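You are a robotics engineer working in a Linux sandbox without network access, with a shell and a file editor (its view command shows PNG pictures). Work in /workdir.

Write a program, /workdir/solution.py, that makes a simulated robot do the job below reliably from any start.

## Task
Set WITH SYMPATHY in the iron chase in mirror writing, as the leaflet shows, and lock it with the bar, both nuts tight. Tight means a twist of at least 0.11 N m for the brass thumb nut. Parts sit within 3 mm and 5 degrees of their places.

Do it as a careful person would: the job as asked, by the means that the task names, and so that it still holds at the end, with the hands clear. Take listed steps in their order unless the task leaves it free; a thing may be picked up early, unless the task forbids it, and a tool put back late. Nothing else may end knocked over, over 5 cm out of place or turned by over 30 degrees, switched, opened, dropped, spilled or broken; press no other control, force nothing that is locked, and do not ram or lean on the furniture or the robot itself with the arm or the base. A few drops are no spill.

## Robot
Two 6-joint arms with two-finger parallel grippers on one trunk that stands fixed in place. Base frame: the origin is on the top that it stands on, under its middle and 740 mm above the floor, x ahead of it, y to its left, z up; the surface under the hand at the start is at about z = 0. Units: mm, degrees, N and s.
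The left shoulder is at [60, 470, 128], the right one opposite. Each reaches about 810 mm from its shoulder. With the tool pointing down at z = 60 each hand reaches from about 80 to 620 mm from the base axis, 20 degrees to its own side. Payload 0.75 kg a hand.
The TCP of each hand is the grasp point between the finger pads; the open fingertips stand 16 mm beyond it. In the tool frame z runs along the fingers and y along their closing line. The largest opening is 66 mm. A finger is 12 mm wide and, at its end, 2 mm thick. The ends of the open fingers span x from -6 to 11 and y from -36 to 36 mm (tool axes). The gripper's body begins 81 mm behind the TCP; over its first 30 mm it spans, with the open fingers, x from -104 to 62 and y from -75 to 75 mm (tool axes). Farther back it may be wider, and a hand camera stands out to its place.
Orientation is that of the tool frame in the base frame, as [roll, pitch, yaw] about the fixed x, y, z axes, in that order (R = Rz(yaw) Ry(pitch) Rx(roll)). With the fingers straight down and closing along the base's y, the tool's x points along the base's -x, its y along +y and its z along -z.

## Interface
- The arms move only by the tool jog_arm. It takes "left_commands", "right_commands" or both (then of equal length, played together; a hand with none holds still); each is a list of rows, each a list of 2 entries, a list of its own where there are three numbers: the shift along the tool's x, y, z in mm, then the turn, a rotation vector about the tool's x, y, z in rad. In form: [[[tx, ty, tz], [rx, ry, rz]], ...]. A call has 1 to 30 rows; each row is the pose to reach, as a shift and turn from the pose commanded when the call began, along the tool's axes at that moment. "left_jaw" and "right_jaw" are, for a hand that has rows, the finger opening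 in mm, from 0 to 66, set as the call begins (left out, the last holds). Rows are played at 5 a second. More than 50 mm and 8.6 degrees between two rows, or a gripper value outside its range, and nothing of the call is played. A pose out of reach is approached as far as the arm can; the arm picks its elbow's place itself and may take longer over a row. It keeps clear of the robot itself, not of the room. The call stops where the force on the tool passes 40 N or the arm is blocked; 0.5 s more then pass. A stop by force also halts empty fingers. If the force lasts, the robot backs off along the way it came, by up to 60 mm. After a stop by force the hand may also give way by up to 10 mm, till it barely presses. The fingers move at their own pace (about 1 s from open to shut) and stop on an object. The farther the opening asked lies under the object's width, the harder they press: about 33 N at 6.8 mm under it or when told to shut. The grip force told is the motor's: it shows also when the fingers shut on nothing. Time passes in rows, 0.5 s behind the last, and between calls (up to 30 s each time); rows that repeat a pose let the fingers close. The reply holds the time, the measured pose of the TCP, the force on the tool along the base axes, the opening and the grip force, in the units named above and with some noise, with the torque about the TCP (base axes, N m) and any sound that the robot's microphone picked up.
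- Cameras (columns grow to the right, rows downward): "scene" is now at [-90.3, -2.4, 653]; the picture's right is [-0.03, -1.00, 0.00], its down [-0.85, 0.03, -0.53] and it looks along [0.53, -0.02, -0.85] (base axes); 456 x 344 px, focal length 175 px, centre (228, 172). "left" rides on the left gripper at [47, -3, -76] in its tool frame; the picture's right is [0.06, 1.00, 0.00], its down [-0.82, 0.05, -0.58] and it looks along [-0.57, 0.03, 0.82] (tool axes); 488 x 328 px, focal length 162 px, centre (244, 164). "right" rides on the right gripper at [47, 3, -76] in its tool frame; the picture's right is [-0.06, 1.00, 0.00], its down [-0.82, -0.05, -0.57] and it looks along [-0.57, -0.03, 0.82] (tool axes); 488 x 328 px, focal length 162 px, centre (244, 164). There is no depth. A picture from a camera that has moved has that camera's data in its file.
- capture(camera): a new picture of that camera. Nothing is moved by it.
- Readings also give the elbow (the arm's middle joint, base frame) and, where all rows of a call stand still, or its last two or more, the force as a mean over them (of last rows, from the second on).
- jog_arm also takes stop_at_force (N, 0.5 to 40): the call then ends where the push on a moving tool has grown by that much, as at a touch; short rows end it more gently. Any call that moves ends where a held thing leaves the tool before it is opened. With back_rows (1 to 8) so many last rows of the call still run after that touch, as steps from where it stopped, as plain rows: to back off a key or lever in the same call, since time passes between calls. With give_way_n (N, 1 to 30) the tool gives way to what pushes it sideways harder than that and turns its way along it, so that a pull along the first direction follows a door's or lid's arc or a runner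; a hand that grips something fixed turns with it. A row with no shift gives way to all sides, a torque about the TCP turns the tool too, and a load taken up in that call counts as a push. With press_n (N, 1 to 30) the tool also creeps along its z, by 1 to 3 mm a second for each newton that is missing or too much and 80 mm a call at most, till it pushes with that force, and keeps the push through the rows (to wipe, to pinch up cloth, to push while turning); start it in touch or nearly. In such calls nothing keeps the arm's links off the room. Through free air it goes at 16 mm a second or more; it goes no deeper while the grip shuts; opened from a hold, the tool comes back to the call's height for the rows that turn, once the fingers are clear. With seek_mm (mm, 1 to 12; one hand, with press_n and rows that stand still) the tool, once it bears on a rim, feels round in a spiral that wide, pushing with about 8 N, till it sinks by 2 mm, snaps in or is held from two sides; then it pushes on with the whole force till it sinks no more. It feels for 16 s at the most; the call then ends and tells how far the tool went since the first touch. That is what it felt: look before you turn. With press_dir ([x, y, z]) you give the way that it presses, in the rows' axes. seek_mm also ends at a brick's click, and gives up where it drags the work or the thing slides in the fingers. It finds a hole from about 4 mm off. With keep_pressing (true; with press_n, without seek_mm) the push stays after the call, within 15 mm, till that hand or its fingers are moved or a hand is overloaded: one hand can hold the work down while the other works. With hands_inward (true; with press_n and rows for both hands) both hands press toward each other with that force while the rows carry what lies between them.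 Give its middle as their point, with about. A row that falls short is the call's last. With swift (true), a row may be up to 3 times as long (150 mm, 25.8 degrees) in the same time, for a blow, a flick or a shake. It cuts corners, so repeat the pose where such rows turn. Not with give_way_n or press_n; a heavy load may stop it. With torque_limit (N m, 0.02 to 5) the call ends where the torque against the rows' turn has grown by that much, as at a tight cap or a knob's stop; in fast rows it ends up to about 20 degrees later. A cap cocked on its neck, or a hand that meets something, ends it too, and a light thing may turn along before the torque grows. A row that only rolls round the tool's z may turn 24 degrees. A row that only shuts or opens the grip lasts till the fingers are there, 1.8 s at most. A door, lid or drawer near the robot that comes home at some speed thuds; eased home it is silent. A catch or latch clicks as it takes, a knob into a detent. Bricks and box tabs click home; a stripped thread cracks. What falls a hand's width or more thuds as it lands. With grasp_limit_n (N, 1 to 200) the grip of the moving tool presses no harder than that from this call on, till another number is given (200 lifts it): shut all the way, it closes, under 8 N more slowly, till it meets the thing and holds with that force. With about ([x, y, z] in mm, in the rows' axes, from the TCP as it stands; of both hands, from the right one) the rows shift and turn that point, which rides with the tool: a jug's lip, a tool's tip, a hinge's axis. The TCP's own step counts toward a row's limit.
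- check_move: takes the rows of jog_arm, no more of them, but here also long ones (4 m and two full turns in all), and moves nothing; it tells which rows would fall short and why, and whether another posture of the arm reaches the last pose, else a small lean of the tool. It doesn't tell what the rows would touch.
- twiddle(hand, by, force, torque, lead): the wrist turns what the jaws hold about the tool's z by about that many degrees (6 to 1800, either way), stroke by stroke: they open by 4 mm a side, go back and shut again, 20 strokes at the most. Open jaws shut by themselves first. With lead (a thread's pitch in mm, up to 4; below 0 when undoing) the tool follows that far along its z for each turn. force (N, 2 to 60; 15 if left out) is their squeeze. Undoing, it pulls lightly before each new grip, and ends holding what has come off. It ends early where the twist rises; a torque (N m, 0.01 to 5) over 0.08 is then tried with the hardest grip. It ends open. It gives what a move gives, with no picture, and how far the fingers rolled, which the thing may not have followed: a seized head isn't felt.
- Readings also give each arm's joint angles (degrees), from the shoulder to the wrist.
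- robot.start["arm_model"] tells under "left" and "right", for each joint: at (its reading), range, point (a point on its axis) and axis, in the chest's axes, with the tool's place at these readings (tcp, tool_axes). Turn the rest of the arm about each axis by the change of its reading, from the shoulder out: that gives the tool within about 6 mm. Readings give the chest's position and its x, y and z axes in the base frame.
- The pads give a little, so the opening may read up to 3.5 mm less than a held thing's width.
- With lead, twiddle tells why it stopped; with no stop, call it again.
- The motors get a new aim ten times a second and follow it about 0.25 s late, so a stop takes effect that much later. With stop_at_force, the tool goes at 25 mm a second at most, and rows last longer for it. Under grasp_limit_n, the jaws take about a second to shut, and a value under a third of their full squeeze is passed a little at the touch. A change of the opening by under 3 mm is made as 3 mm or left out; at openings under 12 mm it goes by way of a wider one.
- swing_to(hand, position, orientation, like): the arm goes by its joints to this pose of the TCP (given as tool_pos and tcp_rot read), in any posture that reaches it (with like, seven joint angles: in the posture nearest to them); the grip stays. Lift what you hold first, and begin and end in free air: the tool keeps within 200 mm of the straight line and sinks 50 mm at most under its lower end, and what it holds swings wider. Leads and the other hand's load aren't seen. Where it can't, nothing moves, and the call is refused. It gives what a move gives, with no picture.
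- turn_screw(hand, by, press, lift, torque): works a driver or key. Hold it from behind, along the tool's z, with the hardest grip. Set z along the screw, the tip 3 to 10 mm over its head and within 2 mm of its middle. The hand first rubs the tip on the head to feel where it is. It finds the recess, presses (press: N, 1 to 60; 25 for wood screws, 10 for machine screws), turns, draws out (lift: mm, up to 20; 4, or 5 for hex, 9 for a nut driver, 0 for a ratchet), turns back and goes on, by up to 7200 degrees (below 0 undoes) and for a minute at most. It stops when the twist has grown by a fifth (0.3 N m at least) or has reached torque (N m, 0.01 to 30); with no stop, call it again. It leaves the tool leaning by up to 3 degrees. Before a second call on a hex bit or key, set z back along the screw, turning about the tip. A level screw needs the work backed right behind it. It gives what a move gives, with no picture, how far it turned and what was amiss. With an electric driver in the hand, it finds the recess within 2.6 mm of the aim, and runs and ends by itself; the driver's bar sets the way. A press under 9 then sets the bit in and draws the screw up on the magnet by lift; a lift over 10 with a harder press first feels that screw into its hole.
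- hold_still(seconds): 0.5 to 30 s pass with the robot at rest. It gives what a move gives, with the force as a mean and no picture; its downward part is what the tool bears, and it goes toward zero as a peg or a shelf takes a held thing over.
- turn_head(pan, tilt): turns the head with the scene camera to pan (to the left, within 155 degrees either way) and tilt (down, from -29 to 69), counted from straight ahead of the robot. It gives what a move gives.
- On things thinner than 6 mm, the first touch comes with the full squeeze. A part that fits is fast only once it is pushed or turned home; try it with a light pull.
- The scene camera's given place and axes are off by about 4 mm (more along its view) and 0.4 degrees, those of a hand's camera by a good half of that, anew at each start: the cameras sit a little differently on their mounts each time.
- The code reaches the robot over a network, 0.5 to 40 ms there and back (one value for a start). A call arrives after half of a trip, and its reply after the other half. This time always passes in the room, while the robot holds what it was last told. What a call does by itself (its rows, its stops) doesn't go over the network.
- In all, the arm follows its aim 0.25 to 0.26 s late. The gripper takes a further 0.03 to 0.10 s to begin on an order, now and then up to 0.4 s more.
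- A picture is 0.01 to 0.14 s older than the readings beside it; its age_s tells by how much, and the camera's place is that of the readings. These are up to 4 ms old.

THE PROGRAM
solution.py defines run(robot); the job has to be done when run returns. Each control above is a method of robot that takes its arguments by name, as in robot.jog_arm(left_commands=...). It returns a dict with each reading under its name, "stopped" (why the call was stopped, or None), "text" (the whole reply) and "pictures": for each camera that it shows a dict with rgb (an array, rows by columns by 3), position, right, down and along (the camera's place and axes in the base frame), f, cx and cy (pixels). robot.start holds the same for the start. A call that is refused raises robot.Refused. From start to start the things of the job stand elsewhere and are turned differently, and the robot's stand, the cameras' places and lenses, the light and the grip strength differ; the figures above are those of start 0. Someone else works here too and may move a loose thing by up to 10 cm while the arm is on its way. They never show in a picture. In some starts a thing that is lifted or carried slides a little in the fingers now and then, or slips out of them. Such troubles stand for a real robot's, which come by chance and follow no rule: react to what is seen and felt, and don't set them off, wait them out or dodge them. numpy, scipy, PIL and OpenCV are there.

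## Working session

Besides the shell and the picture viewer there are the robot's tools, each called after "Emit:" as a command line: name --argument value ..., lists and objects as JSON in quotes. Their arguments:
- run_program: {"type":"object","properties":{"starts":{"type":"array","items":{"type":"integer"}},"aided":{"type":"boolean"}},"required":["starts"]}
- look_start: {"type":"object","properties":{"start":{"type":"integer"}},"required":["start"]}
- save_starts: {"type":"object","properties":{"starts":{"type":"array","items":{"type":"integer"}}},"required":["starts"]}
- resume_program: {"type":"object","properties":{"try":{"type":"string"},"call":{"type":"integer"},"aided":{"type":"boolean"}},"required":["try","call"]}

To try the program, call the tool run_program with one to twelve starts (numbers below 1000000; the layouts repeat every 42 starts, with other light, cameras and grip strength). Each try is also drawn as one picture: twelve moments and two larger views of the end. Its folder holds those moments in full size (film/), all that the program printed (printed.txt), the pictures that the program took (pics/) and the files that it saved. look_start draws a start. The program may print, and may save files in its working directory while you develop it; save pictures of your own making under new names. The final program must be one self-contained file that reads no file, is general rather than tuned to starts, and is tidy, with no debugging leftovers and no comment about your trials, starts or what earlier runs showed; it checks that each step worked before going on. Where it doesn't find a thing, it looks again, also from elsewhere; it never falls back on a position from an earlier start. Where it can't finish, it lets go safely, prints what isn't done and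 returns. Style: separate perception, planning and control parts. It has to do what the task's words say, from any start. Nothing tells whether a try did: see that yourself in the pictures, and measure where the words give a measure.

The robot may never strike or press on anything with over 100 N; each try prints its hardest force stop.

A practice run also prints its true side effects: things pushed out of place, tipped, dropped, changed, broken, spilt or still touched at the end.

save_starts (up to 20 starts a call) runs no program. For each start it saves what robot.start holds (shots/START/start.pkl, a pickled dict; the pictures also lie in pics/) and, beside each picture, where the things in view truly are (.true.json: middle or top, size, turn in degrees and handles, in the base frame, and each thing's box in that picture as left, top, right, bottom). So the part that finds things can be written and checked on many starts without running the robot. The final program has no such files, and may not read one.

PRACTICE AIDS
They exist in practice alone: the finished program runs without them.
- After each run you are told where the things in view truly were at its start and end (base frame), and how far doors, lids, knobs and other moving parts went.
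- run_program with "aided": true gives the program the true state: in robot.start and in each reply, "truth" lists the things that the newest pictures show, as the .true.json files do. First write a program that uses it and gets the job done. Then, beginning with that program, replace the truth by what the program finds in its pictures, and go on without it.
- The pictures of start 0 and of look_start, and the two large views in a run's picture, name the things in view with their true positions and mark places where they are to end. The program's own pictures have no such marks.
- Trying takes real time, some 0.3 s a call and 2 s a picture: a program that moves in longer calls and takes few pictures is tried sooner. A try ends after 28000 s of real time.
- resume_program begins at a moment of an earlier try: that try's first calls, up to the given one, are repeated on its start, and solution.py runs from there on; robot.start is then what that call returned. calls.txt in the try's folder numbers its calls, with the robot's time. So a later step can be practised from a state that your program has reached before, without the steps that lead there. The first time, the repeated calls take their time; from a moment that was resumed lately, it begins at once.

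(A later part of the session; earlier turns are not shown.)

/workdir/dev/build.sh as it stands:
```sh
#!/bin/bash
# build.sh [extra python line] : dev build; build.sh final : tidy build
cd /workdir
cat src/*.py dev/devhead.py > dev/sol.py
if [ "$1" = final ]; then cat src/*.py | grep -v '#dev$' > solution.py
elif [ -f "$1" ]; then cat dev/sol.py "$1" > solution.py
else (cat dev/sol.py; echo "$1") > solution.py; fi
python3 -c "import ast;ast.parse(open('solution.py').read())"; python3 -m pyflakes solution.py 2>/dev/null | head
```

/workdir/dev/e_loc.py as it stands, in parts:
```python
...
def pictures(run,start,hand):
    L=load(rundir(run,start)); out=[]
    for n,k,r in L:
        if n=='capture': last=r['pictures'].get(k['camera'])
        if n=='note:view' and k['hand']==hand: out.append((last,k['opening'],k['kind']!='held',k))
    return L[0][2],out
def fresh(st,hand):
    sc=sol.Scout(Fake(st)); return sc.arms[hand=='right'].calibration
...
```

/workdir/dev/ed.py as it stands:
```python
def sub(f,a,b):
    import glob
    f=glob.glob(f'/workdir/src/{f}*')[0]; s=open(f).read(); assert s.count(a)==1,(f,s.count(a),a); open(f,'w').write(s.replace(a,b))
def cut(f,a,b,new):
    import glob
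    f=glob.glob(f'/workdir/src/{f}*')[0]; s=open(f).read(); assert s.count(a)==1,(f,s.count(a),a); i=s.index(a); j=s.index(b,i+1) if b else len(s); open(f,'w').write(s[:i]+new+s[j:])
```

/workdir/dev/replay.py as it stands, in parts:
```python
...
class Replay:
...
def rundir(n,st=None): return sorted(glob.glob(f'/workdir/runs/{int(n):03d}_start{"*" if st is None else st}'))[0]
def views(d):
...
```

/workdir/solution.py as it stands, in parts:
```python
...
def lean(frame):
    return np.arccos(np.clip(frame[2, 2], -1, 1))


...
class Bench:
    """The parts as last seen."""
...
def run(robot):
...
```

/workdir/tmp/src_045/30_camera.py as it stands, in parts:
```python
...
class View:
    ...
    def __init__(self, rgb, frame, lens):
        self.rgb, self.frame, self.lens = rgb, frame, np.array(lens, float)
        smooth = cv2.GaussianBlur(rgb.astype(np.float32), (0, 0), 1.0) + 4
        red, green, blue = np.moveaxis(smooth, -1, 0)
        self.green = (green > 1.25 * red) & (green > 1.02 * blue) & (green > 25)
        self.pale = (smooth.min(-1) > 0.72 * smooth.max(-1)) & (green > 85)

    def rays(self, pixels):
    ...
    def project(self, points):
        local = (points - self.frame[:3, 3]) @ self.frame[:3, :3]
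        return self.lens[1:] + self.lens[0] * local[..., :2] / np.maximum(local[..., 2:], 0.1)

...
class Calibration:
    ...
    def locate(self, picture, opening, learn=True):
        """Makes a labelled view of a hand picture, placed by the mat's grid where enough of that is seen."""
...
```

View /workdir/tmp/o.png

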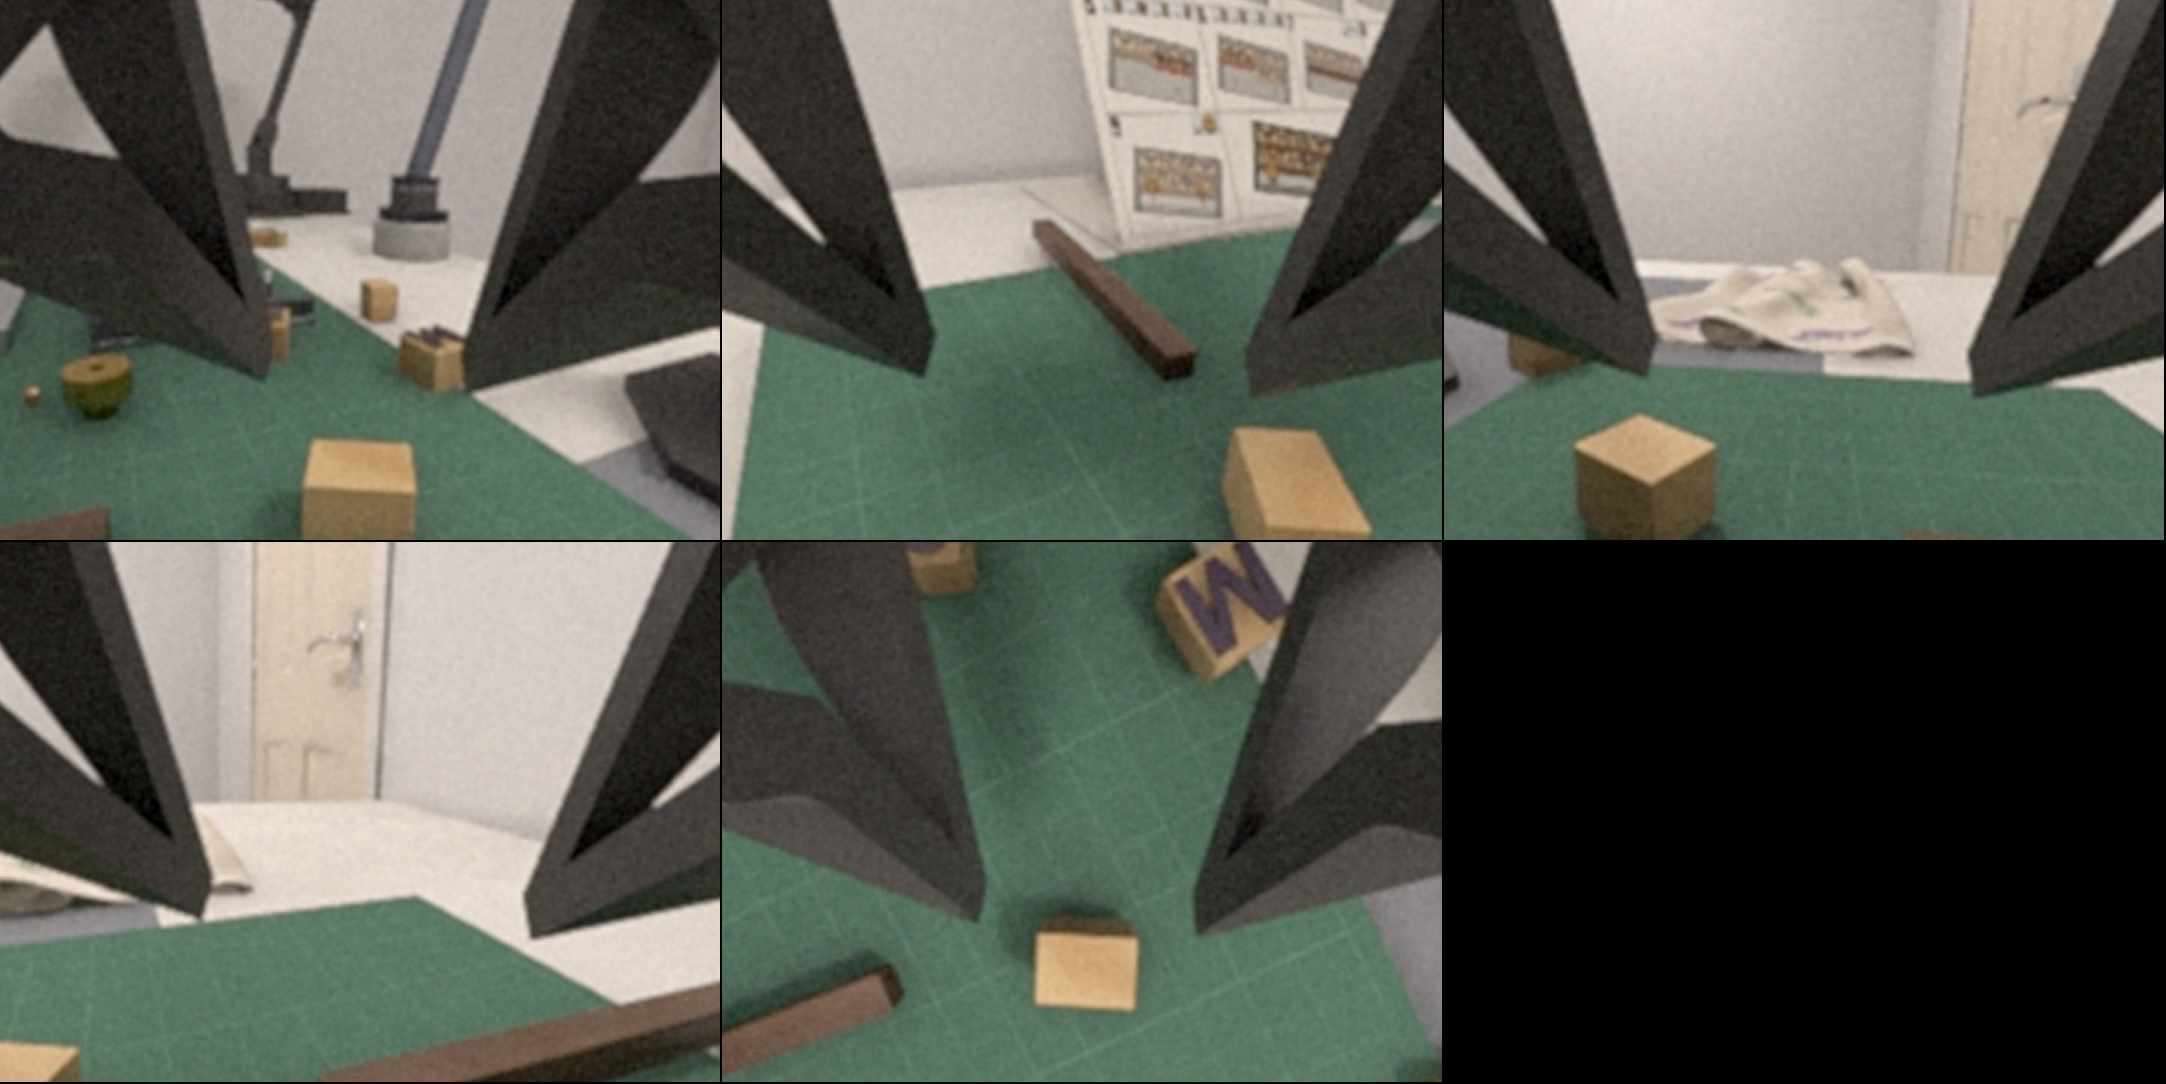

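```bash
cd /workdir && cat src/60_plan.py; cat dev/replay.py dev/state.py
```

```text
SAFE_HEIGHT = 60.0
PUSH_OPENING, NUT_OPENING = 56, 35
NEVER = np.inf
STANCES = [np.eye(3)] + [turned(angle) for turned in (ry, rx) for angle in (np.pi / 2, -np.pi / 2)] + [rx(np.pi)]
NUT_HOLD = pose(ry(np.pi), (3.3, 0, NUT_HALF[2] - 15 + TIP[2]))
Pick = collections.namedtuple('Pick', 'cost arm grasp opening')
Move = collections.namedtuple('Move', 'cost part pick target rest')


class Grasp(collections.namedtuple('Grasp', 'hold width cost roll', defaults=[0.0])):
    """The tool's pose on a part. Fingers that come in rolled aside turn the part to themselves as they shut."""

    @property
    def entry(self):
        return self.hold @ pose(rx(self.roll), TIP) @ shift(*-TIP) if self.roll else self.hold


def grasp_at(tip, closing, approach, width, cost):
    return Grasp(pose(np.c_[np.cross(closing, approach), closing, approach], tip) @ shift(*-TIP), width, cost)


def shallow_grasps(shape, axis, top, depth, pitches):
    """Grasps from above whose fingertips reach just so deep, as the chase's walls allow no more."""
    return [grasp_at((top - depth + 5 * abs(np.sin(pitch))) * UP, sign * np.eye(3)[axis],
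                     turn(pitch * np.eye(3)[axis]) @ -UP, 2 * shape.half[axis], (pitch / (25 * DEG)) ** 2)
            for pitch in np.array(pitches) * DEG for sign in (-1, 1)]


def slid(grasps, distances):
    return [Grasp(shift(y=distance) @ grasp.hold, grasp.width, grasp.cost + abs(distance) / 20)
            for distance in distances for grasp in grasps]


@functools.lru_cache
def setting_grasps(shape):
    """The grasps in which a part can be put in its place."""
    if shape is NUT:
        return [Grasp(yaw @ NUT_HOLD, 2 * NUT_HALF[0], 0) for yaw in symmetries(NUT)]
    if shape is BAR:
        return shallow_grasps(shape, 0, shape.half[2], 9, (0, -12, 12, -24, 24))
    if shape is STRIP:
        return slid(shallow_grasps(shape, 0, shape.half[2], 6, (0, -12, 12, -24, 24)), (0, -22, 22))
    return shallow_grasps(shape, 1, shape.half[2] - GLYPH_HEIGHT, 6.3, (0, -10, 10, -20, 20, -30, 30))


@functools.lru_cache
def carrying_grasps(shape):
    """Grasps through a part's middle from all round it."""
    if shape is NUT:
        closings, tip = [(rz(yaw)[:, 0], 2 * NUT_HALF[0], 0) for yaw in np.arange(0, 180, 30) * DEG], 3 * UP
    else:
        axes = (0, 2) if shape in (STRIP, BAR) else (0, 1, 2)
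        closings, tip = [(np.eye(3)[axis], 2 * shape.half[axis], axis == 2) for axis in axes], -UP
    grasps = [grasp_at(tip, sign * closing, turn(angle * closing) @ (np.eye(3)[0] if closing[2] else -UP), width, cost)
              for closing, width, cost in closings for sign in (-1, 1) for angle in np.arange(0, 360, 10) * DEG]
    if shape is STRIP:
        return slid([grasp._replace(hold=grasp.hold @ shift(z=-2)) for grasp in grasps], (0, -35, 35, -70, 70))
    return grasps


@functools.lru_cache
def awkward_grasps(shape):
    """Grasps for a part that is hemmed in: nearer to its outside, off its middle or with the hand leaning away."""
    grasps = []
    for hold, width, cost, _ in carrying_grasps(shape):
        spare = max((shape.half / (np.abs(hold[:3, 2]) + 1e-6)).min() - 6, 0)
        for back in (0, 1):
            for aside, roll in ((0, 0), (-4, 0), (4, 0), (0, -10), (0, 10), (0, -18), (0, 18)):
                extra = 2 * back + abs(roll + aside) / 5
                grasps.append(Grasp(hold @ shift(aside, 0, -back * spare), width, cost + extra, roll * DEG))
    return grasps


def release_room(shape):
    """How much wider than a part the fingers open to let go of it."""
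    return 5 if shape in (STRIP, BAR) else 11


def backed_off(tools, height=SAFE_HEIGHT + 18):
    """The poses from which the tool comes in along its fingers, and from which its camera sees the goal."""
    tips = tools[..., 2, 3] + tools[..., 2, :3] @ TIP
    result = np.array(tools)
    result[..., :3, 3] -= tools[..., :3, 2] * 48
    result[..., 2, 3] += np.maximum(height - tips + 48 * tools[..., 2, 2], 0)
    return result


class Planner:
    """Chooses grasps, resting places, ways and viewpoints that the arms reach and that touch nothing."""

    def __init__(self, bench, arms, base):
        self.bench, self.arms, self.base = bench, arms, base
        self.failures = []
        self.fixtures = [MAT_SOLID, (base @ shift(z=300), np.array([50, 50, 300]))]
        self.fixtures += [(shift(47, y, MAT_TOP + 4), np.array([3.5, 3.5, 4])) for y in (-152, 152)]
        for arm in arms:
            foot = base @ shift(*arm.chain.shoulder[:2])
            self.fixtures += [(foot @ pose(rz(yaw * DEG)), np.array([101, 42, 16])) for yaw in (0, 45, 90, 135)]
            self.fixtures += [(foot @ pose(rz(yaw * DEG)), np.array([58, 45, 160])) for yaw in (0, 60, 120)]

    def obstacles(self, *but):
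        return self.fixtures + [solid for part in self.bench.parts if part not in but for solid in part.solids()]

    def is_clear(self, tool, opening, part):
        """Whether a hand at this pose touches nothing but the part."""
        return clearance(tool, hand_points(round(opening)), self.obstacles(part)) > 0

    def strain(self, arm, tools):
        """What it costs an arm to work at these poses; infinite where it can't."""
        joints, above = arm.solve(tools), arm.solve(backed_off(tools))
        slack = np.minimum(arm.chain.slack(joints), arm.chain.slack(above))
        tilt = np.arccos(np.clip(-tools[..., 2, 2], -1, 1))
        wrist = tools[..., :2, 3] - 130 * tools[..., :2, 2]
        crowding = sum(np.exp((160 - np.linalg.norm(wrist - column[:2, 3], axis=-1)) / 30)
                       for column in (self.base, arm.calibration.shoulder))
        cost = 3 * np.exp(-np.maximum(slack, 0) / (7 * DEG)) + (tilt / (30 * DEG)) ** 2 + np.minimum(crowding, 5)
        cost = cost + (np.maximum(65 * DEG - np.nan_to_num(joints[..., 2]), 0) / (25 * DEG)) ** 2
        cost = cost + np.exp((np.maximum(folding(joints), folding(above)) - 155 * DEG) / (2 * DEG))
        for failed_arm, failed in self.failures:
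            if failed_arm is arm:
                apart = np.linalg.norm((tools - failed)[..., :3, :] * (40, 40, 40, 1), axis=(-2, -1))
                cost = cost + 3 * np.exp(-(apart / 25) ** 2)
        return np.where((slack > 2 * DEG) & (tilt < 52 * DEG), cost, NEVER)

    def _arc(self, arm, start, end, points):
        """Postures from one to another, lifted where the hand or its load would sink on the way."""
        turns = np.abs(end - start) / DEG
        postures = np.linspace(start, end, 2 + int(turns[:5].max() / 6 + turns[5] / 20))
        tools = np.array([arm.tool_at(joints) for joints in postures])
        lowest = (tools[:, 2, :3] @ points[:, :3].T).min(1) + tools[:, 2, 3]
        floor = np.clip(max(lowest[0], lowest[-1]), SAFE_HEIGHT, SAFE_HEIGHT + 15)
        tools[1:-1, 2, 3] += np.maximum(floor - lowest[1:-1], 0)
        return list(arm.solve(tools[1:]))

    def route(self, arm, start, goal, load=None, carried=None, before=(), after=(), room=4.0):
        """A free way from a posture to a tool pose, or None; the robot is asked about the whole trip."""
        points = hand_points(66) if load is None else np.vstack([hand_points(50), load])
        solids, end = self.obstacles(carried), arm.solve(goal)
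        ends = [arm.tool_at(start), goal]
        raised = [shift(z=max(150 - tool[2, 3], 0)) @ tool for tool in ends]
        central = [shift(x=np.clip(-10 - tool[0, 3], -110, 130)) @ tool for tool in raised]
        for vias in ([], raised, central, central[:1], central[1:]):
            stops = [start] + [arm.solve(tool) for tool in vias] + [end]
            if arm.chain.slack(np.array(stops[1:])).min() <= 0:
                continue
            path = [joints for a, b in zip(stops, stops[1:]) for joints in self._arc(arm, a, b, points)]
            if (arm.chain.slack(np.array(path)).min() > -4 * DEG
                    and all(clearance(arm.tool_at(joints), points, solids) > room for joints in path[:-1])
                    and arm.permits([*before, *path, *after])):
                return path
        return None

    def _pick(self, part, arm, grasp, cost):
        """The pick with the widest opening that leaves the fingers room, or None."""
        tool, solids = part.frame @ grasp.entry, self.obstacles(part)
        shut = clearance(tool, hand_points(round(grasp.width)), solids)
        for spare in (14, 9, 6) if shut > 1 else ():
            room = min(shut, clearance(tool, hand_points(round(grasp.width + spare)), solids))
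            if room > (1 if spare == 6 else min(shut - 0.5, 2.5)):
                return Pick(cost + 3 * np.exp(-room / 1.5) + (14 - spare) / 10, arm, grasp, round(grasp.width + spare))
        return None

    def _picks(self, part, grasps, extra=None):
        tools, picks = part.frame @ np.array([grasp.entry for grasp in grasps]), []
        for arm in self.arms:
            costs = self.strain(arm, tools) + [grasp.cost for grasp in grasps] + (extra[arm] if extra else 0)
            picks += [self._pick(part, arm, grasps[index], costs[index]) for index in np.nonzero(costs < NEVER)[0]]
        return sorted(filter(None, picks), key=lambda pick: pick.cost)

    def _workable(self, move):
        arm, hold = move.pick.arm, move.pick.grasp.hold
        take, leave = move.part.frame @ move.pick.grasp.entry, move.target @ hold
        above, load = arm.solve(backed_off(take)), load_points(move.part.shape, inverse(hold))
        there = self.route(arm, arm.joints, backed_off(take), after=[arm.solve(take)])
        return there is not None and self.route(arm, above, shift(z=55) @ leave, load, move.part, there,
                                                [arm.solve(leave)]) is not None

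    def _setting_costs(self, shape, goals):
        """For each arm and setting grasp, the cheapest of the goals and its cost."""
        grasps = setting_grasps(shape)
        tools = np.array(goals)[:, None] @ np.array([grasp.hold for grasp in grasps])
        free = np.array([[clearance(tool, hand_points(40), self.fixtures) > 2 for tool in row] for row in tools])
        costs = {arm: np.where(free, self.strain(arm, tools), NEVER) for arm in self.arms}
        return grasps, {arm: costs[arm].min(0) for arm in costs}, {arm: costs[arm].argmin(0) for arm in costs}

    def direct(self, part, goals):
        """A move that takes a part straight to one of its goals, or None."""
        grasps, costs, best = self._setting_costs(part.shape, goals)
        for pick in self._picks(part, grasps, costs)[:8]:
            index = next(index for index, grasp in enumerate(grasps) if grasp is pick.grasp)
            move = Move(pick.cost, part, pick, goals[best[pick.arm][index]], None)
            if self._workable(move):
                return move
        return None

    def _free_spots(self, part):
        """Places on the mat with room round them, and a cost for how crowded each is."""
        spots = lattice(np.arange(-115.0, 116, 23), np.arange(-375.0, 376, 25), [MAT_TOP + 6])
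        room = (MAT_HALF + 25 - np.abs(spots[:, :2])).min(1)
        for frame, half in self.obstacles(part)[1:]:
            room = np.minimum(room, np.linalg.norm(np.maximum(np.abs(apply(inverse(frame), spots)) - half, 0), axis=1))
        return spots[room > 26] * (1, 1, 0), 4 * np.exp((26 - room[room > 26]) / 14)

    @staticmethod
    def _releases(shape, pick, stance):
        """The ways to hold a part on or nearly on a face so that it settles there, each with a cost."""
        closing, approach = pick.grasp.hold[:3, 1:3].T
        if abs(stance[2] @ closing) < 0.1:
            footing = 7 if shape is NUT else np.abs(np.cross(stance[2], closing)) @ shape.half
            steadiness = max(np.arctan2(footing, np.abs(stance[2]) @ shape.half) / DEG - 15, 0) * (footing < 30)
            tilts = [tilt * closing for tilt in (0, -10, 10, -20, 20) if abs(tilt) <= steadiness]
        else:
            tilts = [np.array([0, tilt, 0]) for tilt in {BAR: (-45, 45), STRIP: (-40, 40)}.get(shape, ())]
        for tilt in tilts:
            rotation = stance @ turn(tilt * DEG)
            foot = -np.sign(rotation[2].round(3)) * shape.half
            release = pose(rotation, stance @ foot * (1, 1, 0) - rotation @ foot)
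            if shape is NUT and stance[2, 2] > 0.9:
                release[2, 3] -= 5.8 * np.sin(lean(release))
            if rotation[2] @ approach < -np.cos((51 if shape is STRIP else 46) * DEG):
                yield tilt @ tilt / 14 ** 2, release

    def _restings(self, part, picks, goals=None):
        """Moves that lay a part down elsewhere, the best first: upright, and where it can then be set."""
        spots, crowding = self._free_spots(part)
        yaws = np.arange(0, 360, 30) * DEG
        places = np.array([pose(rz(yaw), spot + MAT_TOP * UP) for spot in spots for yaw in yaws])
        ways = np.linalg.norm(places[:, :3, 3] - part.centre, axis=1)
        worth = np.repeat(crowding, len(yaws)) + ways / 400 + 2 * (ways < 30)
        if goals:
            grasps, costs, _ = self._setting_costs(part.shape, goals)
            tools = places[:, None] @ shift(z=part.shape.half[2]) @ np.array([grasp.hold for grasp in grasps])
            onward = [self.strain(arm, tools) + costs[arm] + [grasp.cost for grasp in grasps] for arm in self.arms]
            worth += np.minimum(np.min(onward, (0, 2)), 15)
            worth += np.linalg.norm(places[:, :3, 3] - goals[0][:3, 3], axis=1) / 400
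        solids, load = self.obstacles(part), load_points(part.shape, np.eye(4))

        def has_room(move):
            hand = hand_points(round(move.pick.grasp.width + release_room(part.shape) - 1))
            return (clearance(move.target @ move.pick.grasp.hold, hand, solids) > 1.5
                    and clearance(shift(z=3) @ move.target, load, solids[1:]) > 8)

        for stance in STANCES[:1] if part.shape in (STRIP, BAR) else STANCES:
            moves, rest = [], pose(stance, np.abs(stance[2]) @ part.shape.half * UP)
            for pick in picks:
                for cost, release in self._releases(part.shape, pick, stance):
                    total = pick.cost + cost + worth + self.strain(pick.arm, places @ release @ pick.grasp.hold)
                    moves += [Move(total[index], part, pick, places[index] @ release, places[index] @ rest)
                              for index in np.argsort(total)[:12 + 400 // len(picks)] if total[index] < NEVER]
            yield from itertools.islice(filter(has_room, sorted(moves, key=lambda move: move.cost)[:600]), 12)

    def relay(self, part, goals=None):
        """A move that takes a part to a better place on the mat, or None."""
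        for grasps in (carrying_grasps, awkward_grasps):
            picks = self._picks(part, grasps(part.shape))[:120]
            move = next(filter(self._workable, self._restings(part, picks, goals)), None) if picks else None
            if move:
                return move
        return None

    def unload(self, arm):
        """A move that lays down what a hand holds, or None."""
        hold, load = inverse(arm.held), load_points(arm.load.shape, arm.held)
        moves = self._restings(arm.load, [Pick(0, arm, Grasp(hold, arm.opening + 1, 0), 0)])
        return next((move for move in moves
                     if self.route(arm, arm.joints, shift(z=55) @ move.target @ hold, load, arm.load)), None)

    def make_room(self, part):
        """A move that takes away a loose neighbour of a part that can't be gripped."""
        points, lift = load_points(part.shape, np.eye(4)), shift(z=50)
        gaps = {other: clearance(lift @ part.frame, points, [(lift @ frame, half) for frame, half in other.solids()])
                for other in self.bench.loose if other is not part}
        near = sorted((other for other in gaps if gaps[other] < 20), key=gaps.get)
        return next(filter(None, map(self.relay, near[:3])), None)

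    def next_move(self, parts, goals):
        """The next move toward having one of the parts at a goal: straight there, by the mat, or a neighbour away."""
        for plan in (lambda part: self.direct(part, goals), lambda part: self.relay(part, goals), self.make_room):
            moves = list(filter(None, map(plan, parts)))
            if moves:
                return min(moves, key=lambda move: move.cost)
        return None

    def push(self, slot):
        """The arm and the tool pose at which open fingers just touch a strip that lies in its place."""
        tools, tips = [], hand_points(PUSH_OPENING)[:, :3]
        for tilt in np.array([-10, 0, 10, 20]) * DEG:
            tool = pose(tool_down(0, tilt), (0, 0, 6 - STRIP_HALF[2])) @ shift(*-TIP)
            low = apply(tool, tips)[apply(tool, tips)[:, 2] < STRIP_HALF[2] + 1]
            behind = shift(-low[:, 0].max() - STRIP_HALF[0] - ROUNDING)
            tools.append(self.bench.chase.frame @ slot.frame @ behind @ tool)
        return self.easiest(tools)

    def easiest(self, tools):
        """The arm and the one of these tool poses that suit each other best."""
        choices = [(cost + arm.parked + np.abs(arm.solve(tool) - arm.joints)[5] / 3, arm, tool)
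                   for arm in self.arms for cost, tool in zip(self.strain(arm, np.array(tools)), tools) if cost < NEVER]
        return min(choices, key=lambda choice: choice[0])[1:] if choices else None

    def viewpoints(self, points, normals, count, heights, tilts, pitch, seen=(), arms=None):
        """Picks arms and tool poses whose pictures together show these bits of surface best."""
        reach = 1.3 * max(heights)
        axes = [np.arange(low - reach, high + reach, pitch) for low, high in zip(points.min(0)[:2], points.max(0)[:2])]
        places = lattice(*axes, heights)
        places = places[(places[:, 0] > -300) & (places[:, 0] < 140)]
        rotations = [tool_down(yaw, tilt) for yaw in np.arange(0, 360, 30) * DEG for tilt in np.array(tilts) * DEG]
        tools = np.tile(np.array([pose(rotation) for rotation in rotations]), (len(places), 1, 1))
        tools[:, :3, 3] = np.repeat(places, len(rotations), axis=0)
        arms = arms or self.arms
        strains = np.array([self.strain(arm, tools) + 0.5 * arm.parked for arm in arms])
        usable = np.nonzero(strains.min(0) < 6)[0]
        usable = RANDOM.permutation(usable)[:int(1.2e6 / len(points))]
        tools, strain, takers = tools[usable], strains.min(0)[usable], strains.argmin(0)[usable]

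        def shown(cameras):
            sight = np.float32(points)[None] - np.float32(cameras[:, None, :3, 3])
            distance = np.linalg.norm(sight, axis=-1)
            x, y, z = np.moveaxis(sight @ np.float32(cameras[:, :3, :3]), -1, 0)
            past_fingers = (y < -0.3 * z) | (np.abs(x) < 0.22 * z + 0.25 * np.maximum(y, 0))
            free = (np.abs(x) < 1.3 * z) & (np.abs(y) < 0.9 * z) & past_fingers
            facing = np.maximum(-(sight * np.float32(normals)).sum(-1) / distance, 0)
            return free * (facing * 150 / np.maximum(distance, 130)) ** 2

        showing = shown(tools @ np.array([arm.calibration.mount for arm in arms])[takers])
        need = np.exp(-1.5 * shown(np.array([view.frame for view in seen])).sum(0)) if seen else np.ones(len(points))
        showing, chosen, solids = 1 - np.exp(-1.5 * showing), [], self.obstacles()
        for _ in range(count):
            merit = showing @ np.float32(need) * np.exp(-strain / 12)
            for index in np.argsort(-merit)[:40]:
                arm, strain[index] = arms[takers[index]], NEVER
                if clearance(tools[index], hand_points(66), solids) > 12 and self.route(arm, arm.joints, tools[index]):
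                    chosen.append((arm, tools[index]))
                    need = need * (1 - showing[index])
                    break
        return chosen
import sys,glob; sys.path.insert(0,'/workdir/dev')
from data import *
import sol
class End(Exception): pass
class Replay:
    class Refused(Exception): pass
    def __init__(s,d,stop=None):
        s.L=[e for e in load(d) if not e[0].startswith('note')]; s.start=s.L[0][2]; s.i=1; s.stop=stop
    def note(s,*a,**k): pass
    def __getattr__(s,name):
        def f(**k):
            if name=='check_move' and (s.i>=len(s.L) or not s.L[s.i][0].endswith('check_move')): return {'text':'ok'}
            while name!='check_move' and s.i<len(s.L) and s.L[s.i][0].endswith('check_move'): s.i+=1
            if s.i>=len(s.L) or (s.stop and s.i>=s.stop): raise End()
            n,_,r=s.L[s.i]; s.i+=1
            if n=='refused:'+name: raise s.Refused(r)
            if n!=name: raise End(f'diverged at {s.i}: {n} vs {name}')
            return r
        return f
def rundir(n,st=None): return sorted(glob.glob(f'/workdir/runs/{int(n):03d}_start{"*" if st is None else st}'))[0]
def views(d):
    L=load(d); V=[]; i=0
    for n,k,r in L:
        if not n.startswith('note'): i+=1
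        if isinstance(r,dict) and 'clock' in r: clock=r['clock']
        if n=='capture': last=r['pictures'].get(k['camera'])
        if n=='note:view':
            v=View(last['rgb'],k['frame'],k['lens']); v.__dict__.update({a:b for a,b in k.items() if a not in('frame','lens')}); v.call=i-1; v.clock=clock; V.append(v)
    cast={h:np.median([c for c in (v.colour_cast() for v in V if v.hand==h) if c is not None] or [np.ones(3)],0) for h in ('left','right')}
    for v in V: v.classify(cast[v.hand],v.mount,v.opening)
    return V
def pic(v,parts=(),s=2,labels=False,solids=[]):
    im=cv2.resize(PAL[v.labels] if labels else np.uint8(255*(v.rgb/255.)**.75),None,fx=s,fy=s,interpolation=cv2.INTER_CUBIC)
    for p in parts:
        for q in np.int32((v.project(apply(p.frame,visible_edges(v,p.shape.edges,p.frame,solids+(p.solids() if len(p.shape.boxes)>1 else []))[:,:3]))*s-.5)*8): cv2.circle(im,tuple(map(int,q)),8,(255,0,0),-1,cv2.LINE_AA,3)
    return im[::-1,::-1]
if __name__=='__main__':
    # replay.py run start t0 t1 [out] : pictures between two clock times
    V=[v for v in views(rundir(sys.argv[1],sys.argv[2])) if float(sys.argv[3])<=v.clock<=float(sys.argv[4])]
    print([(v.clock,v.kind,v.call) for v in V]); s=float(sys.argv[5]) if len(sys.argv)>5 else 1
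    montage([pic(v,s=s) for v in V[:6]],2 if s>1 or len(V)<5 else 3,'/workdir/tmp/o.png')
# state(run,start,t=None): Scout+Setter of the current code in the state that a run had at its last fill() before clock t
import sys,os,pickle,importlib.util; sys.path.insert(0,'/workdir/dev')
from replay import *
def snap(st):
    sc=st.scout
    return dict(clock=max(a.reply["clock"] for a in sc.arms), base=sc.planner.base, leaflet=getattr(sc.bench,"leaflet",None),
      parts=[dict(name=p.shape.name,frame=p.frame.copy(),match=p.match,flat=p.flat,set=p.set,sure=p.sure,studies=p.studies) for p in sc.bench.parts],
      filled=[sc.bench.parts.index(p) if p in sc.bench.parts else None for p in st.filled],
      arms=[dict(values=a.calibration.values.copy(),joints=a.joints.copy(),aim=a.aim.copy(),anchor=a.anchor.copy(),parked=a.parked) for a in sc.arms],
      failures=[(a.name,f) for a,f in sc.planner.failures])
def states(run,start):
    d=rundir(run,start); S=[k['state'] for n,k,r in load(d,False) if n=='note:state']
    if S: return S
    f=f'/workdir/tmp/st_{run}_{start}.pkl'
    if not os.path.exists(f):
        sp=importlib.util.spec_from_file_location('old',d+'/solution.py'); m=importlib.util.module_from_spec(sp); sp.loader.exec_module(m)
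        m.Logged=lambda r:r; fill=m.Setter.fill
        def f2(s,i): S.append(snap(s)); return fill(s,i)
        m.Setter.fill=f2
        try: m.run(Replay(d))
        except Exception as e: print('replay end',repr(e))
        pickle.dump(S,open(f,'wb'))
    return pickle.load(open(f,'rb'))
class Fake:
    class Refused(Exception): pass
    def __init__(s,start): s.start=start; s.checks=0
    def check_move(s,**k): s.checks+=1; return {'text':'ok'}
    def note(s,*a,**k): pass
SH={s.name:s for s in [*sol.BLOCKS.values(),sol.STRIP,sol.BAR,sol.NUT,sol.CHASE]}
def state(run,start,t=1e9,k=None):
    S=states(run,start); s=S[k] if k is not None else [x for x in S if x['clock']<=t][-1]
    sc=sol.Scout(Fake(load(rundir(run,start))[0][2]))
    sc.bench.leaflet=s.get('leaflet') or (sol.LEAFLET_FACE@shift(48,30,148),np.array([60,230,168])); sc.planner.fixtures.append(sc.bench.leaflet)
    for q in s['parts']:
        p=sol.Part(SH[q['name']],q['frame']); p.__dict__.update({a:b for a,b in q.items() if a not in('name','frame')}); sc.bench.parts.append(p)
    for a,q in zip(sc.arms,s['arms']):
        a.calibration.values=q['values']; a.calibration._unpack(); a.joints,a.aim,a.anchor,a.parked=q['joints'],q['aim'],q['anchor'],q['parked']
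    sc.planner.failures=[(sc.arms[n=='right'],f) for n,f in s['failures']]
    st=sol.Setter(sc); st.filled=[None if i is None else sc.bench.parts[i] for i in s['filled']]
    return sc,st
```

```bash
cd /workdir && cat > dev/part_crop.py <<'E'
# part_crop.py run start x y t0 t1 [/ ...] : crops round a place (mat frame), one row per group
import sys; sys.path.insert(0,'/workdir/dev')
from replay import *
rows=[]; cache={}
for a in ' '.join(sys.argv[1:]).split('/'):
    a=a.split(); key=(a[0],a[1])
    if key not in cache: cache[key]=views(rundir(*key))
    p=np.array([float(a[2]),float(a[3]),22.]); row=[]
    for v in [v for v in cache[key] if float(a[4])<=v.clock<=float(a[5])][:7]:
        u,w=v.project(p); s=v.frame[:3,3]-p
        im=cv2.getRectSubPix(v.rgb,(64,64),(float(np.clip(u,0,487)),float(np.clip(w,0,327))))
        im=np.ascontiguousarray(cv2.resize(im,(170,170),interpolation=cv2.INTER_CUBIC)[::-1,::-1])
        cv2.putText(im,f'{v.clock:.0f} az{np.degrees(np.arctan2(s[1],s[0])):.0f} el{np.degrees(np.arctan2(s[2],np.hypot(*s[:2]))):.0f}',(2,12),0,.42,(255,255,0))
        row.append(im)
    rows.append(np.hstack(row+[np.zeros((170,170,3),np.uint8)]*(7-len(row))))
cv2.imwrite('/workdir/tmp/o.png',np.vstack(rows)[...,::-1])
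E
grep -n 'down t' runs/047_start3031/dev.txt | cut -c1-40
python3 dev/part_crop.py 047 3031 -46 225 258 282 / 047 3031 -47.5 275.5 296 312 / 047 3031 -46.6 228 326 345 / 047 3031 -44.4 202 356 375 / 047 3031 -45.7 251.7 385 450
```

```text
117:    down t 161.9 [ 0.5 -0.4  0.2 -0.
165:    down t 255.8 [ 0.9  0.1  0.9 -0.
183:    down t 293.9 [-0.3  0.5 -0.1 -0.
196:    down t 324.4 [-0.3  0.6 -1.  -0.
209:    down t 354.7 [ 0.9  0.4 -0.5 -0.
223:    down t 384.5 [ 0.4  0.6 -0.3  0.
272:    down t 467.6 [-0.5  0.2 -0.5 -0.
311:    down t 535.1 [-0.3 -0.2  1.2 -0.
324:    down t 565.5 [ 0.   0.2  0.6 -0.
332:    down t 587.2 [-0.4  0.3 -0.8 -0.
```

View /workdir/tmp/o.png

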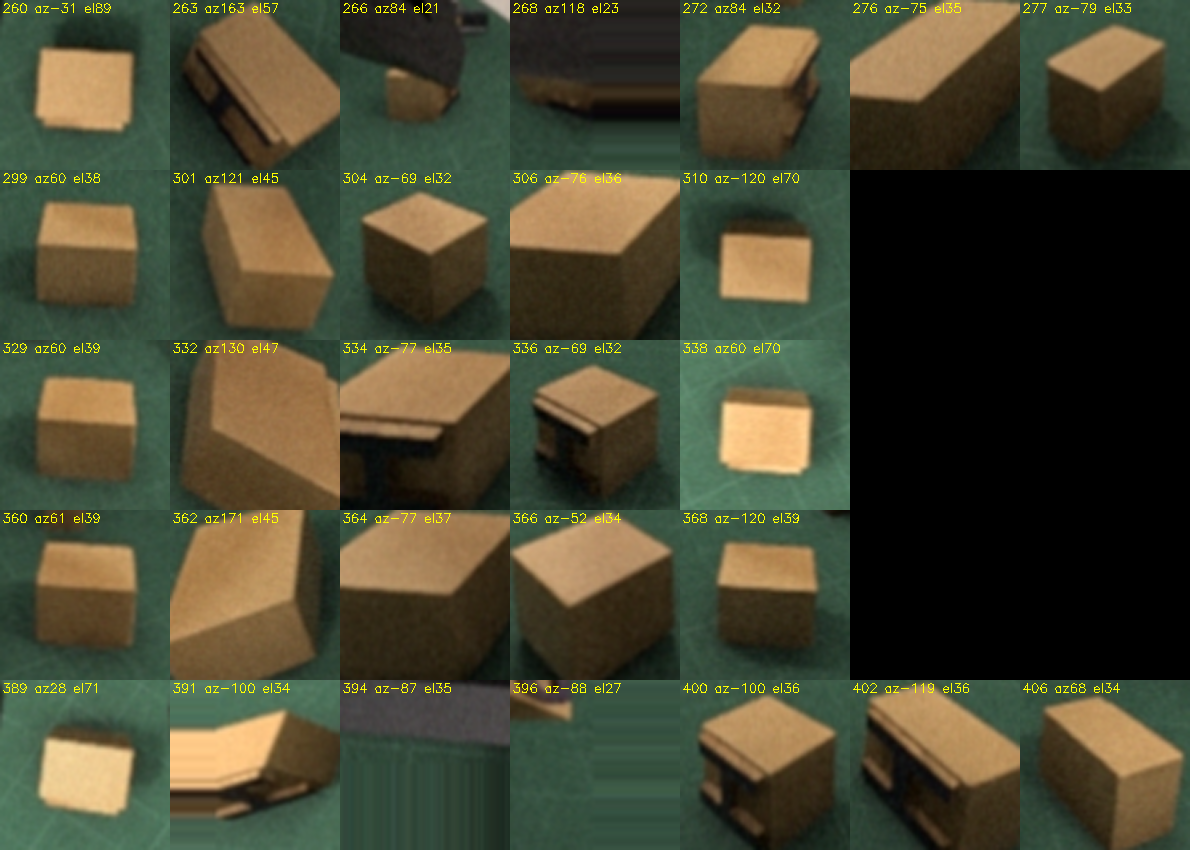

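```bash
cd /workdir
mkdir -p tmp/reads && cat > dev/dump_reads.py <<'E'
# dump_reads.py dirs... : replays runs and dumps the doubtful block readings (inputs of best_block)
import sys,os,pickle,importlib.util; sys.path.insert(0,'/workdir/dev')
from replay import *
for d in sys.argv[1:]:
    f='/workdir/tmp/reads/'+os.path.basename(d)+'.pkl'
    if os.path.exists(f): continue
    os.makedirs('/workdir/tmp/junk',exist_ok=True); os.chdir('/workdir/tmp/junk')
    sp=importlib.util.spec_from_file_location('old',d+'/solution.py'); m=importlib.util.module_from_spec(sp); sp.loader.exec_module(m)
    m.Logged=lambda r:r; m.say=lambda *a,**k:None; bb=m.Bench.best_block; C=[]; VV={}; R=Replay(d)
    def pd(p): return dict(name=p.shape.name,frame=p.frame.copy(),match=p.match,gain=p.gain,flat=p.flat,set=p.set,sure=p.sure)
    def hook(s,views,frame,half,but=None):
        r=bb(s,views,frame,half,but)
        if r is not None and r.match>0.45 and (not r.sure or m.lean(r.frame)>0.7):
            for v in views: VV.setdefault(id(v),(v,dict(rgb=v.rgb,frame=v.frame,lens=v.lens,labels=v.labels,tones=v.tones,balance=v.balance)))
            C.append(dict(views=[VV[id(v)][1] for v in views],frame=frame.copy(),half=np.array(half),parts=[pd(p) for p in s.parts if p is not but],old=but and pd(but),result=pd(r),caller=sys._getframe(1).f_code.co_name,call=R.i))
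        return r
    m.Bench.best_block=hook
    try: m.run(R)
    except Exception as e: print('replay end',repr(e))
    pickle.dump(C,open(f,'wb')); print(d,len(C),R.i,len(R.L),flush=True)
E
df -h /workdir | tail -1
(ls -d /workdir/runs/04[4567]_* | xargs -P2 -n6 python3 dev/dump_reads.py > tmp/dump.log 2>&1 &) ; sleep 150; cat tmp/dump.log
```

```text
/dev/vda        252G   14G   68G  18% /
Set and locked.
/workdir/runs/044_start1008 0 719 719
Set and locked.
/workdir/runs/044_start2026 0 732 732
Set and locked.
/workdir/runs/044_start2020 6 807 807
Set and locked.
/workdir/runs/044_start2027 1 884 884
Not in place: bar
/workdir/runs/044_start2021 2 852 852
Set and locked.
/workdir/runs/044_start2028 15 955 955
Set and locked.
/workdir/runs/044_start2022 14 975 975
Set and locked.
/workdir/runs/044_start2031 10 782 782
Set and locked.
/workdir/runs/044_start2035 4 976 976
Set and locked.
/workdir/runs/044_start2023 26 1066 1066
```

```bash
cd /workdir && python3 - <<'E'
import sys; sys.path.insert(0,'/workdir/dev')
from ed import *
sub('30',"""(green > 1.25 * red) & (green > 1.02 * blue) & (green > 25)
        self.pale = (smooth.min(-1) > 0.72 * smooth.max(-1)) & (green > 85)
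""","""(green > 1.2 * red) & (green > 1.02 * blue) & (green > 25)
        self.pale = (smooth.min(-1) > 0.72 * smooth.max(-1)) & (green > 85) & ~self.green
""")
E
cat > dev/e_cells.py <<'E'
# e_cells.py dirs... : re-runs the first sightings of each arm; prints the cell margin and the distance from the logged views
import sys,os; sys.path.insert(0,'/workdir/dev')
from e_loc import *
for d in sys.argv[1:]:
    run,start=os.path.basename(d).split('_start'); out=[]
    for hand in ('left','right'):
        st,P=pictures(run,start,hand); c=fresh(st,hand); worst=0; first=None
        for p,o,learn,k in P[:6]:
            v=c.locate(p,o,learn); m=np.sort(c.cell_misfits); first=first or m[1]-m[0]
        out.append(f'{hand} n{len(c.sightings)} margin {first:4.0f} {m[1]-m[0]:5.0f} off {np.linalg.norm(v.frame[:3,3]-k["frame"][:3,3]):5.2f}')
    print(run,start,*out,flush=True)
E
sleep 420; cat tmp/dump.log | grep -c runs; pgrep -f dump_reads | wc -l
```

```text
43
3
```

```bash
cd /workdir && while pgrep -f 'dev/dump_reads.py /' >/dev/null; do sleep 5; done; grep -c 'replay end' tmp/dump.log; du -sh tmp/reads; dev/build.sh; ls -d runs/04[4567]_* runs/03[67]_* | timeout 450 xargs -P2 -n12 python3 dev/e_cells.py > tmp/cells.log 2>&1; wc -l tmp/cells.log; sort -k7 -n tmp/cells.log | head -5; echo; sort -k14 -n tmp/cells.log | head -5; echo; sort -k9 -n tmp/cells.log | tail -4; echo; sort -k16 -n tmp/cells.log | tail -3
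```

```text
0
819M	tmp/reads
72 tmp/cells.log
047 3027 left n6 margin   64   309 off  0.07 right n6 margin   88   532 off  0.40
044 2020 left n5 margin   93   345 off  0.19 right n6 margin  120   524 off  0.05
045 3008 left n6 margin   88   345 off  0.02 right n6 margin   95   579 off  0.12
045 3010 left n6 margin   77   347 off  0.08 right n6 margin  108   514 off  0.06
044 2061 left n6 margin   51   366 off  0.03 right n6 margin   86   612 off  0.07

037 212 left n6 margin   85   649 off  0.05 right n6 margin   61   355 off  0.05
047 3026 left n6 margin   95   544 off  0.11 right n6 margin   71   378 off  0.10
046 3014 left n6 margin   69   498 off  0.22 right n6 margin   90   387 off  0.09
036 170 left n6 margin  103   632 off  0.02 right n6 margin   82   391 off  0.09
046 3021 left n6 margin   91   597 off  0.04 right n6 margin   78   400 off  0.01

036 169 left n6 margin  111   602 off  0.24 right n6 margin  143   601 off  0.06
037 190 left n6 margin   91   544 off  0.24 right n6 margin  131   948 off  0.08
045 3005 left n6 margin   92   393 off  0.33 right n6 margin  131   592 off  0.05
047 3034 left n6 margin   89   648 off 19.93 right n6 margin  110   725 off  0.03

047 3024 left n6 margin   85   474 off  0.07 right n6 margin  100   670 off  0.37
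044 2022 left n6 margin   96   511 off  0.04 right n6 margin  104   544 off  0.39
047 3027 left n6 margin   64   309 off  0.07 right n6 margin   88   532 off  0.40
```

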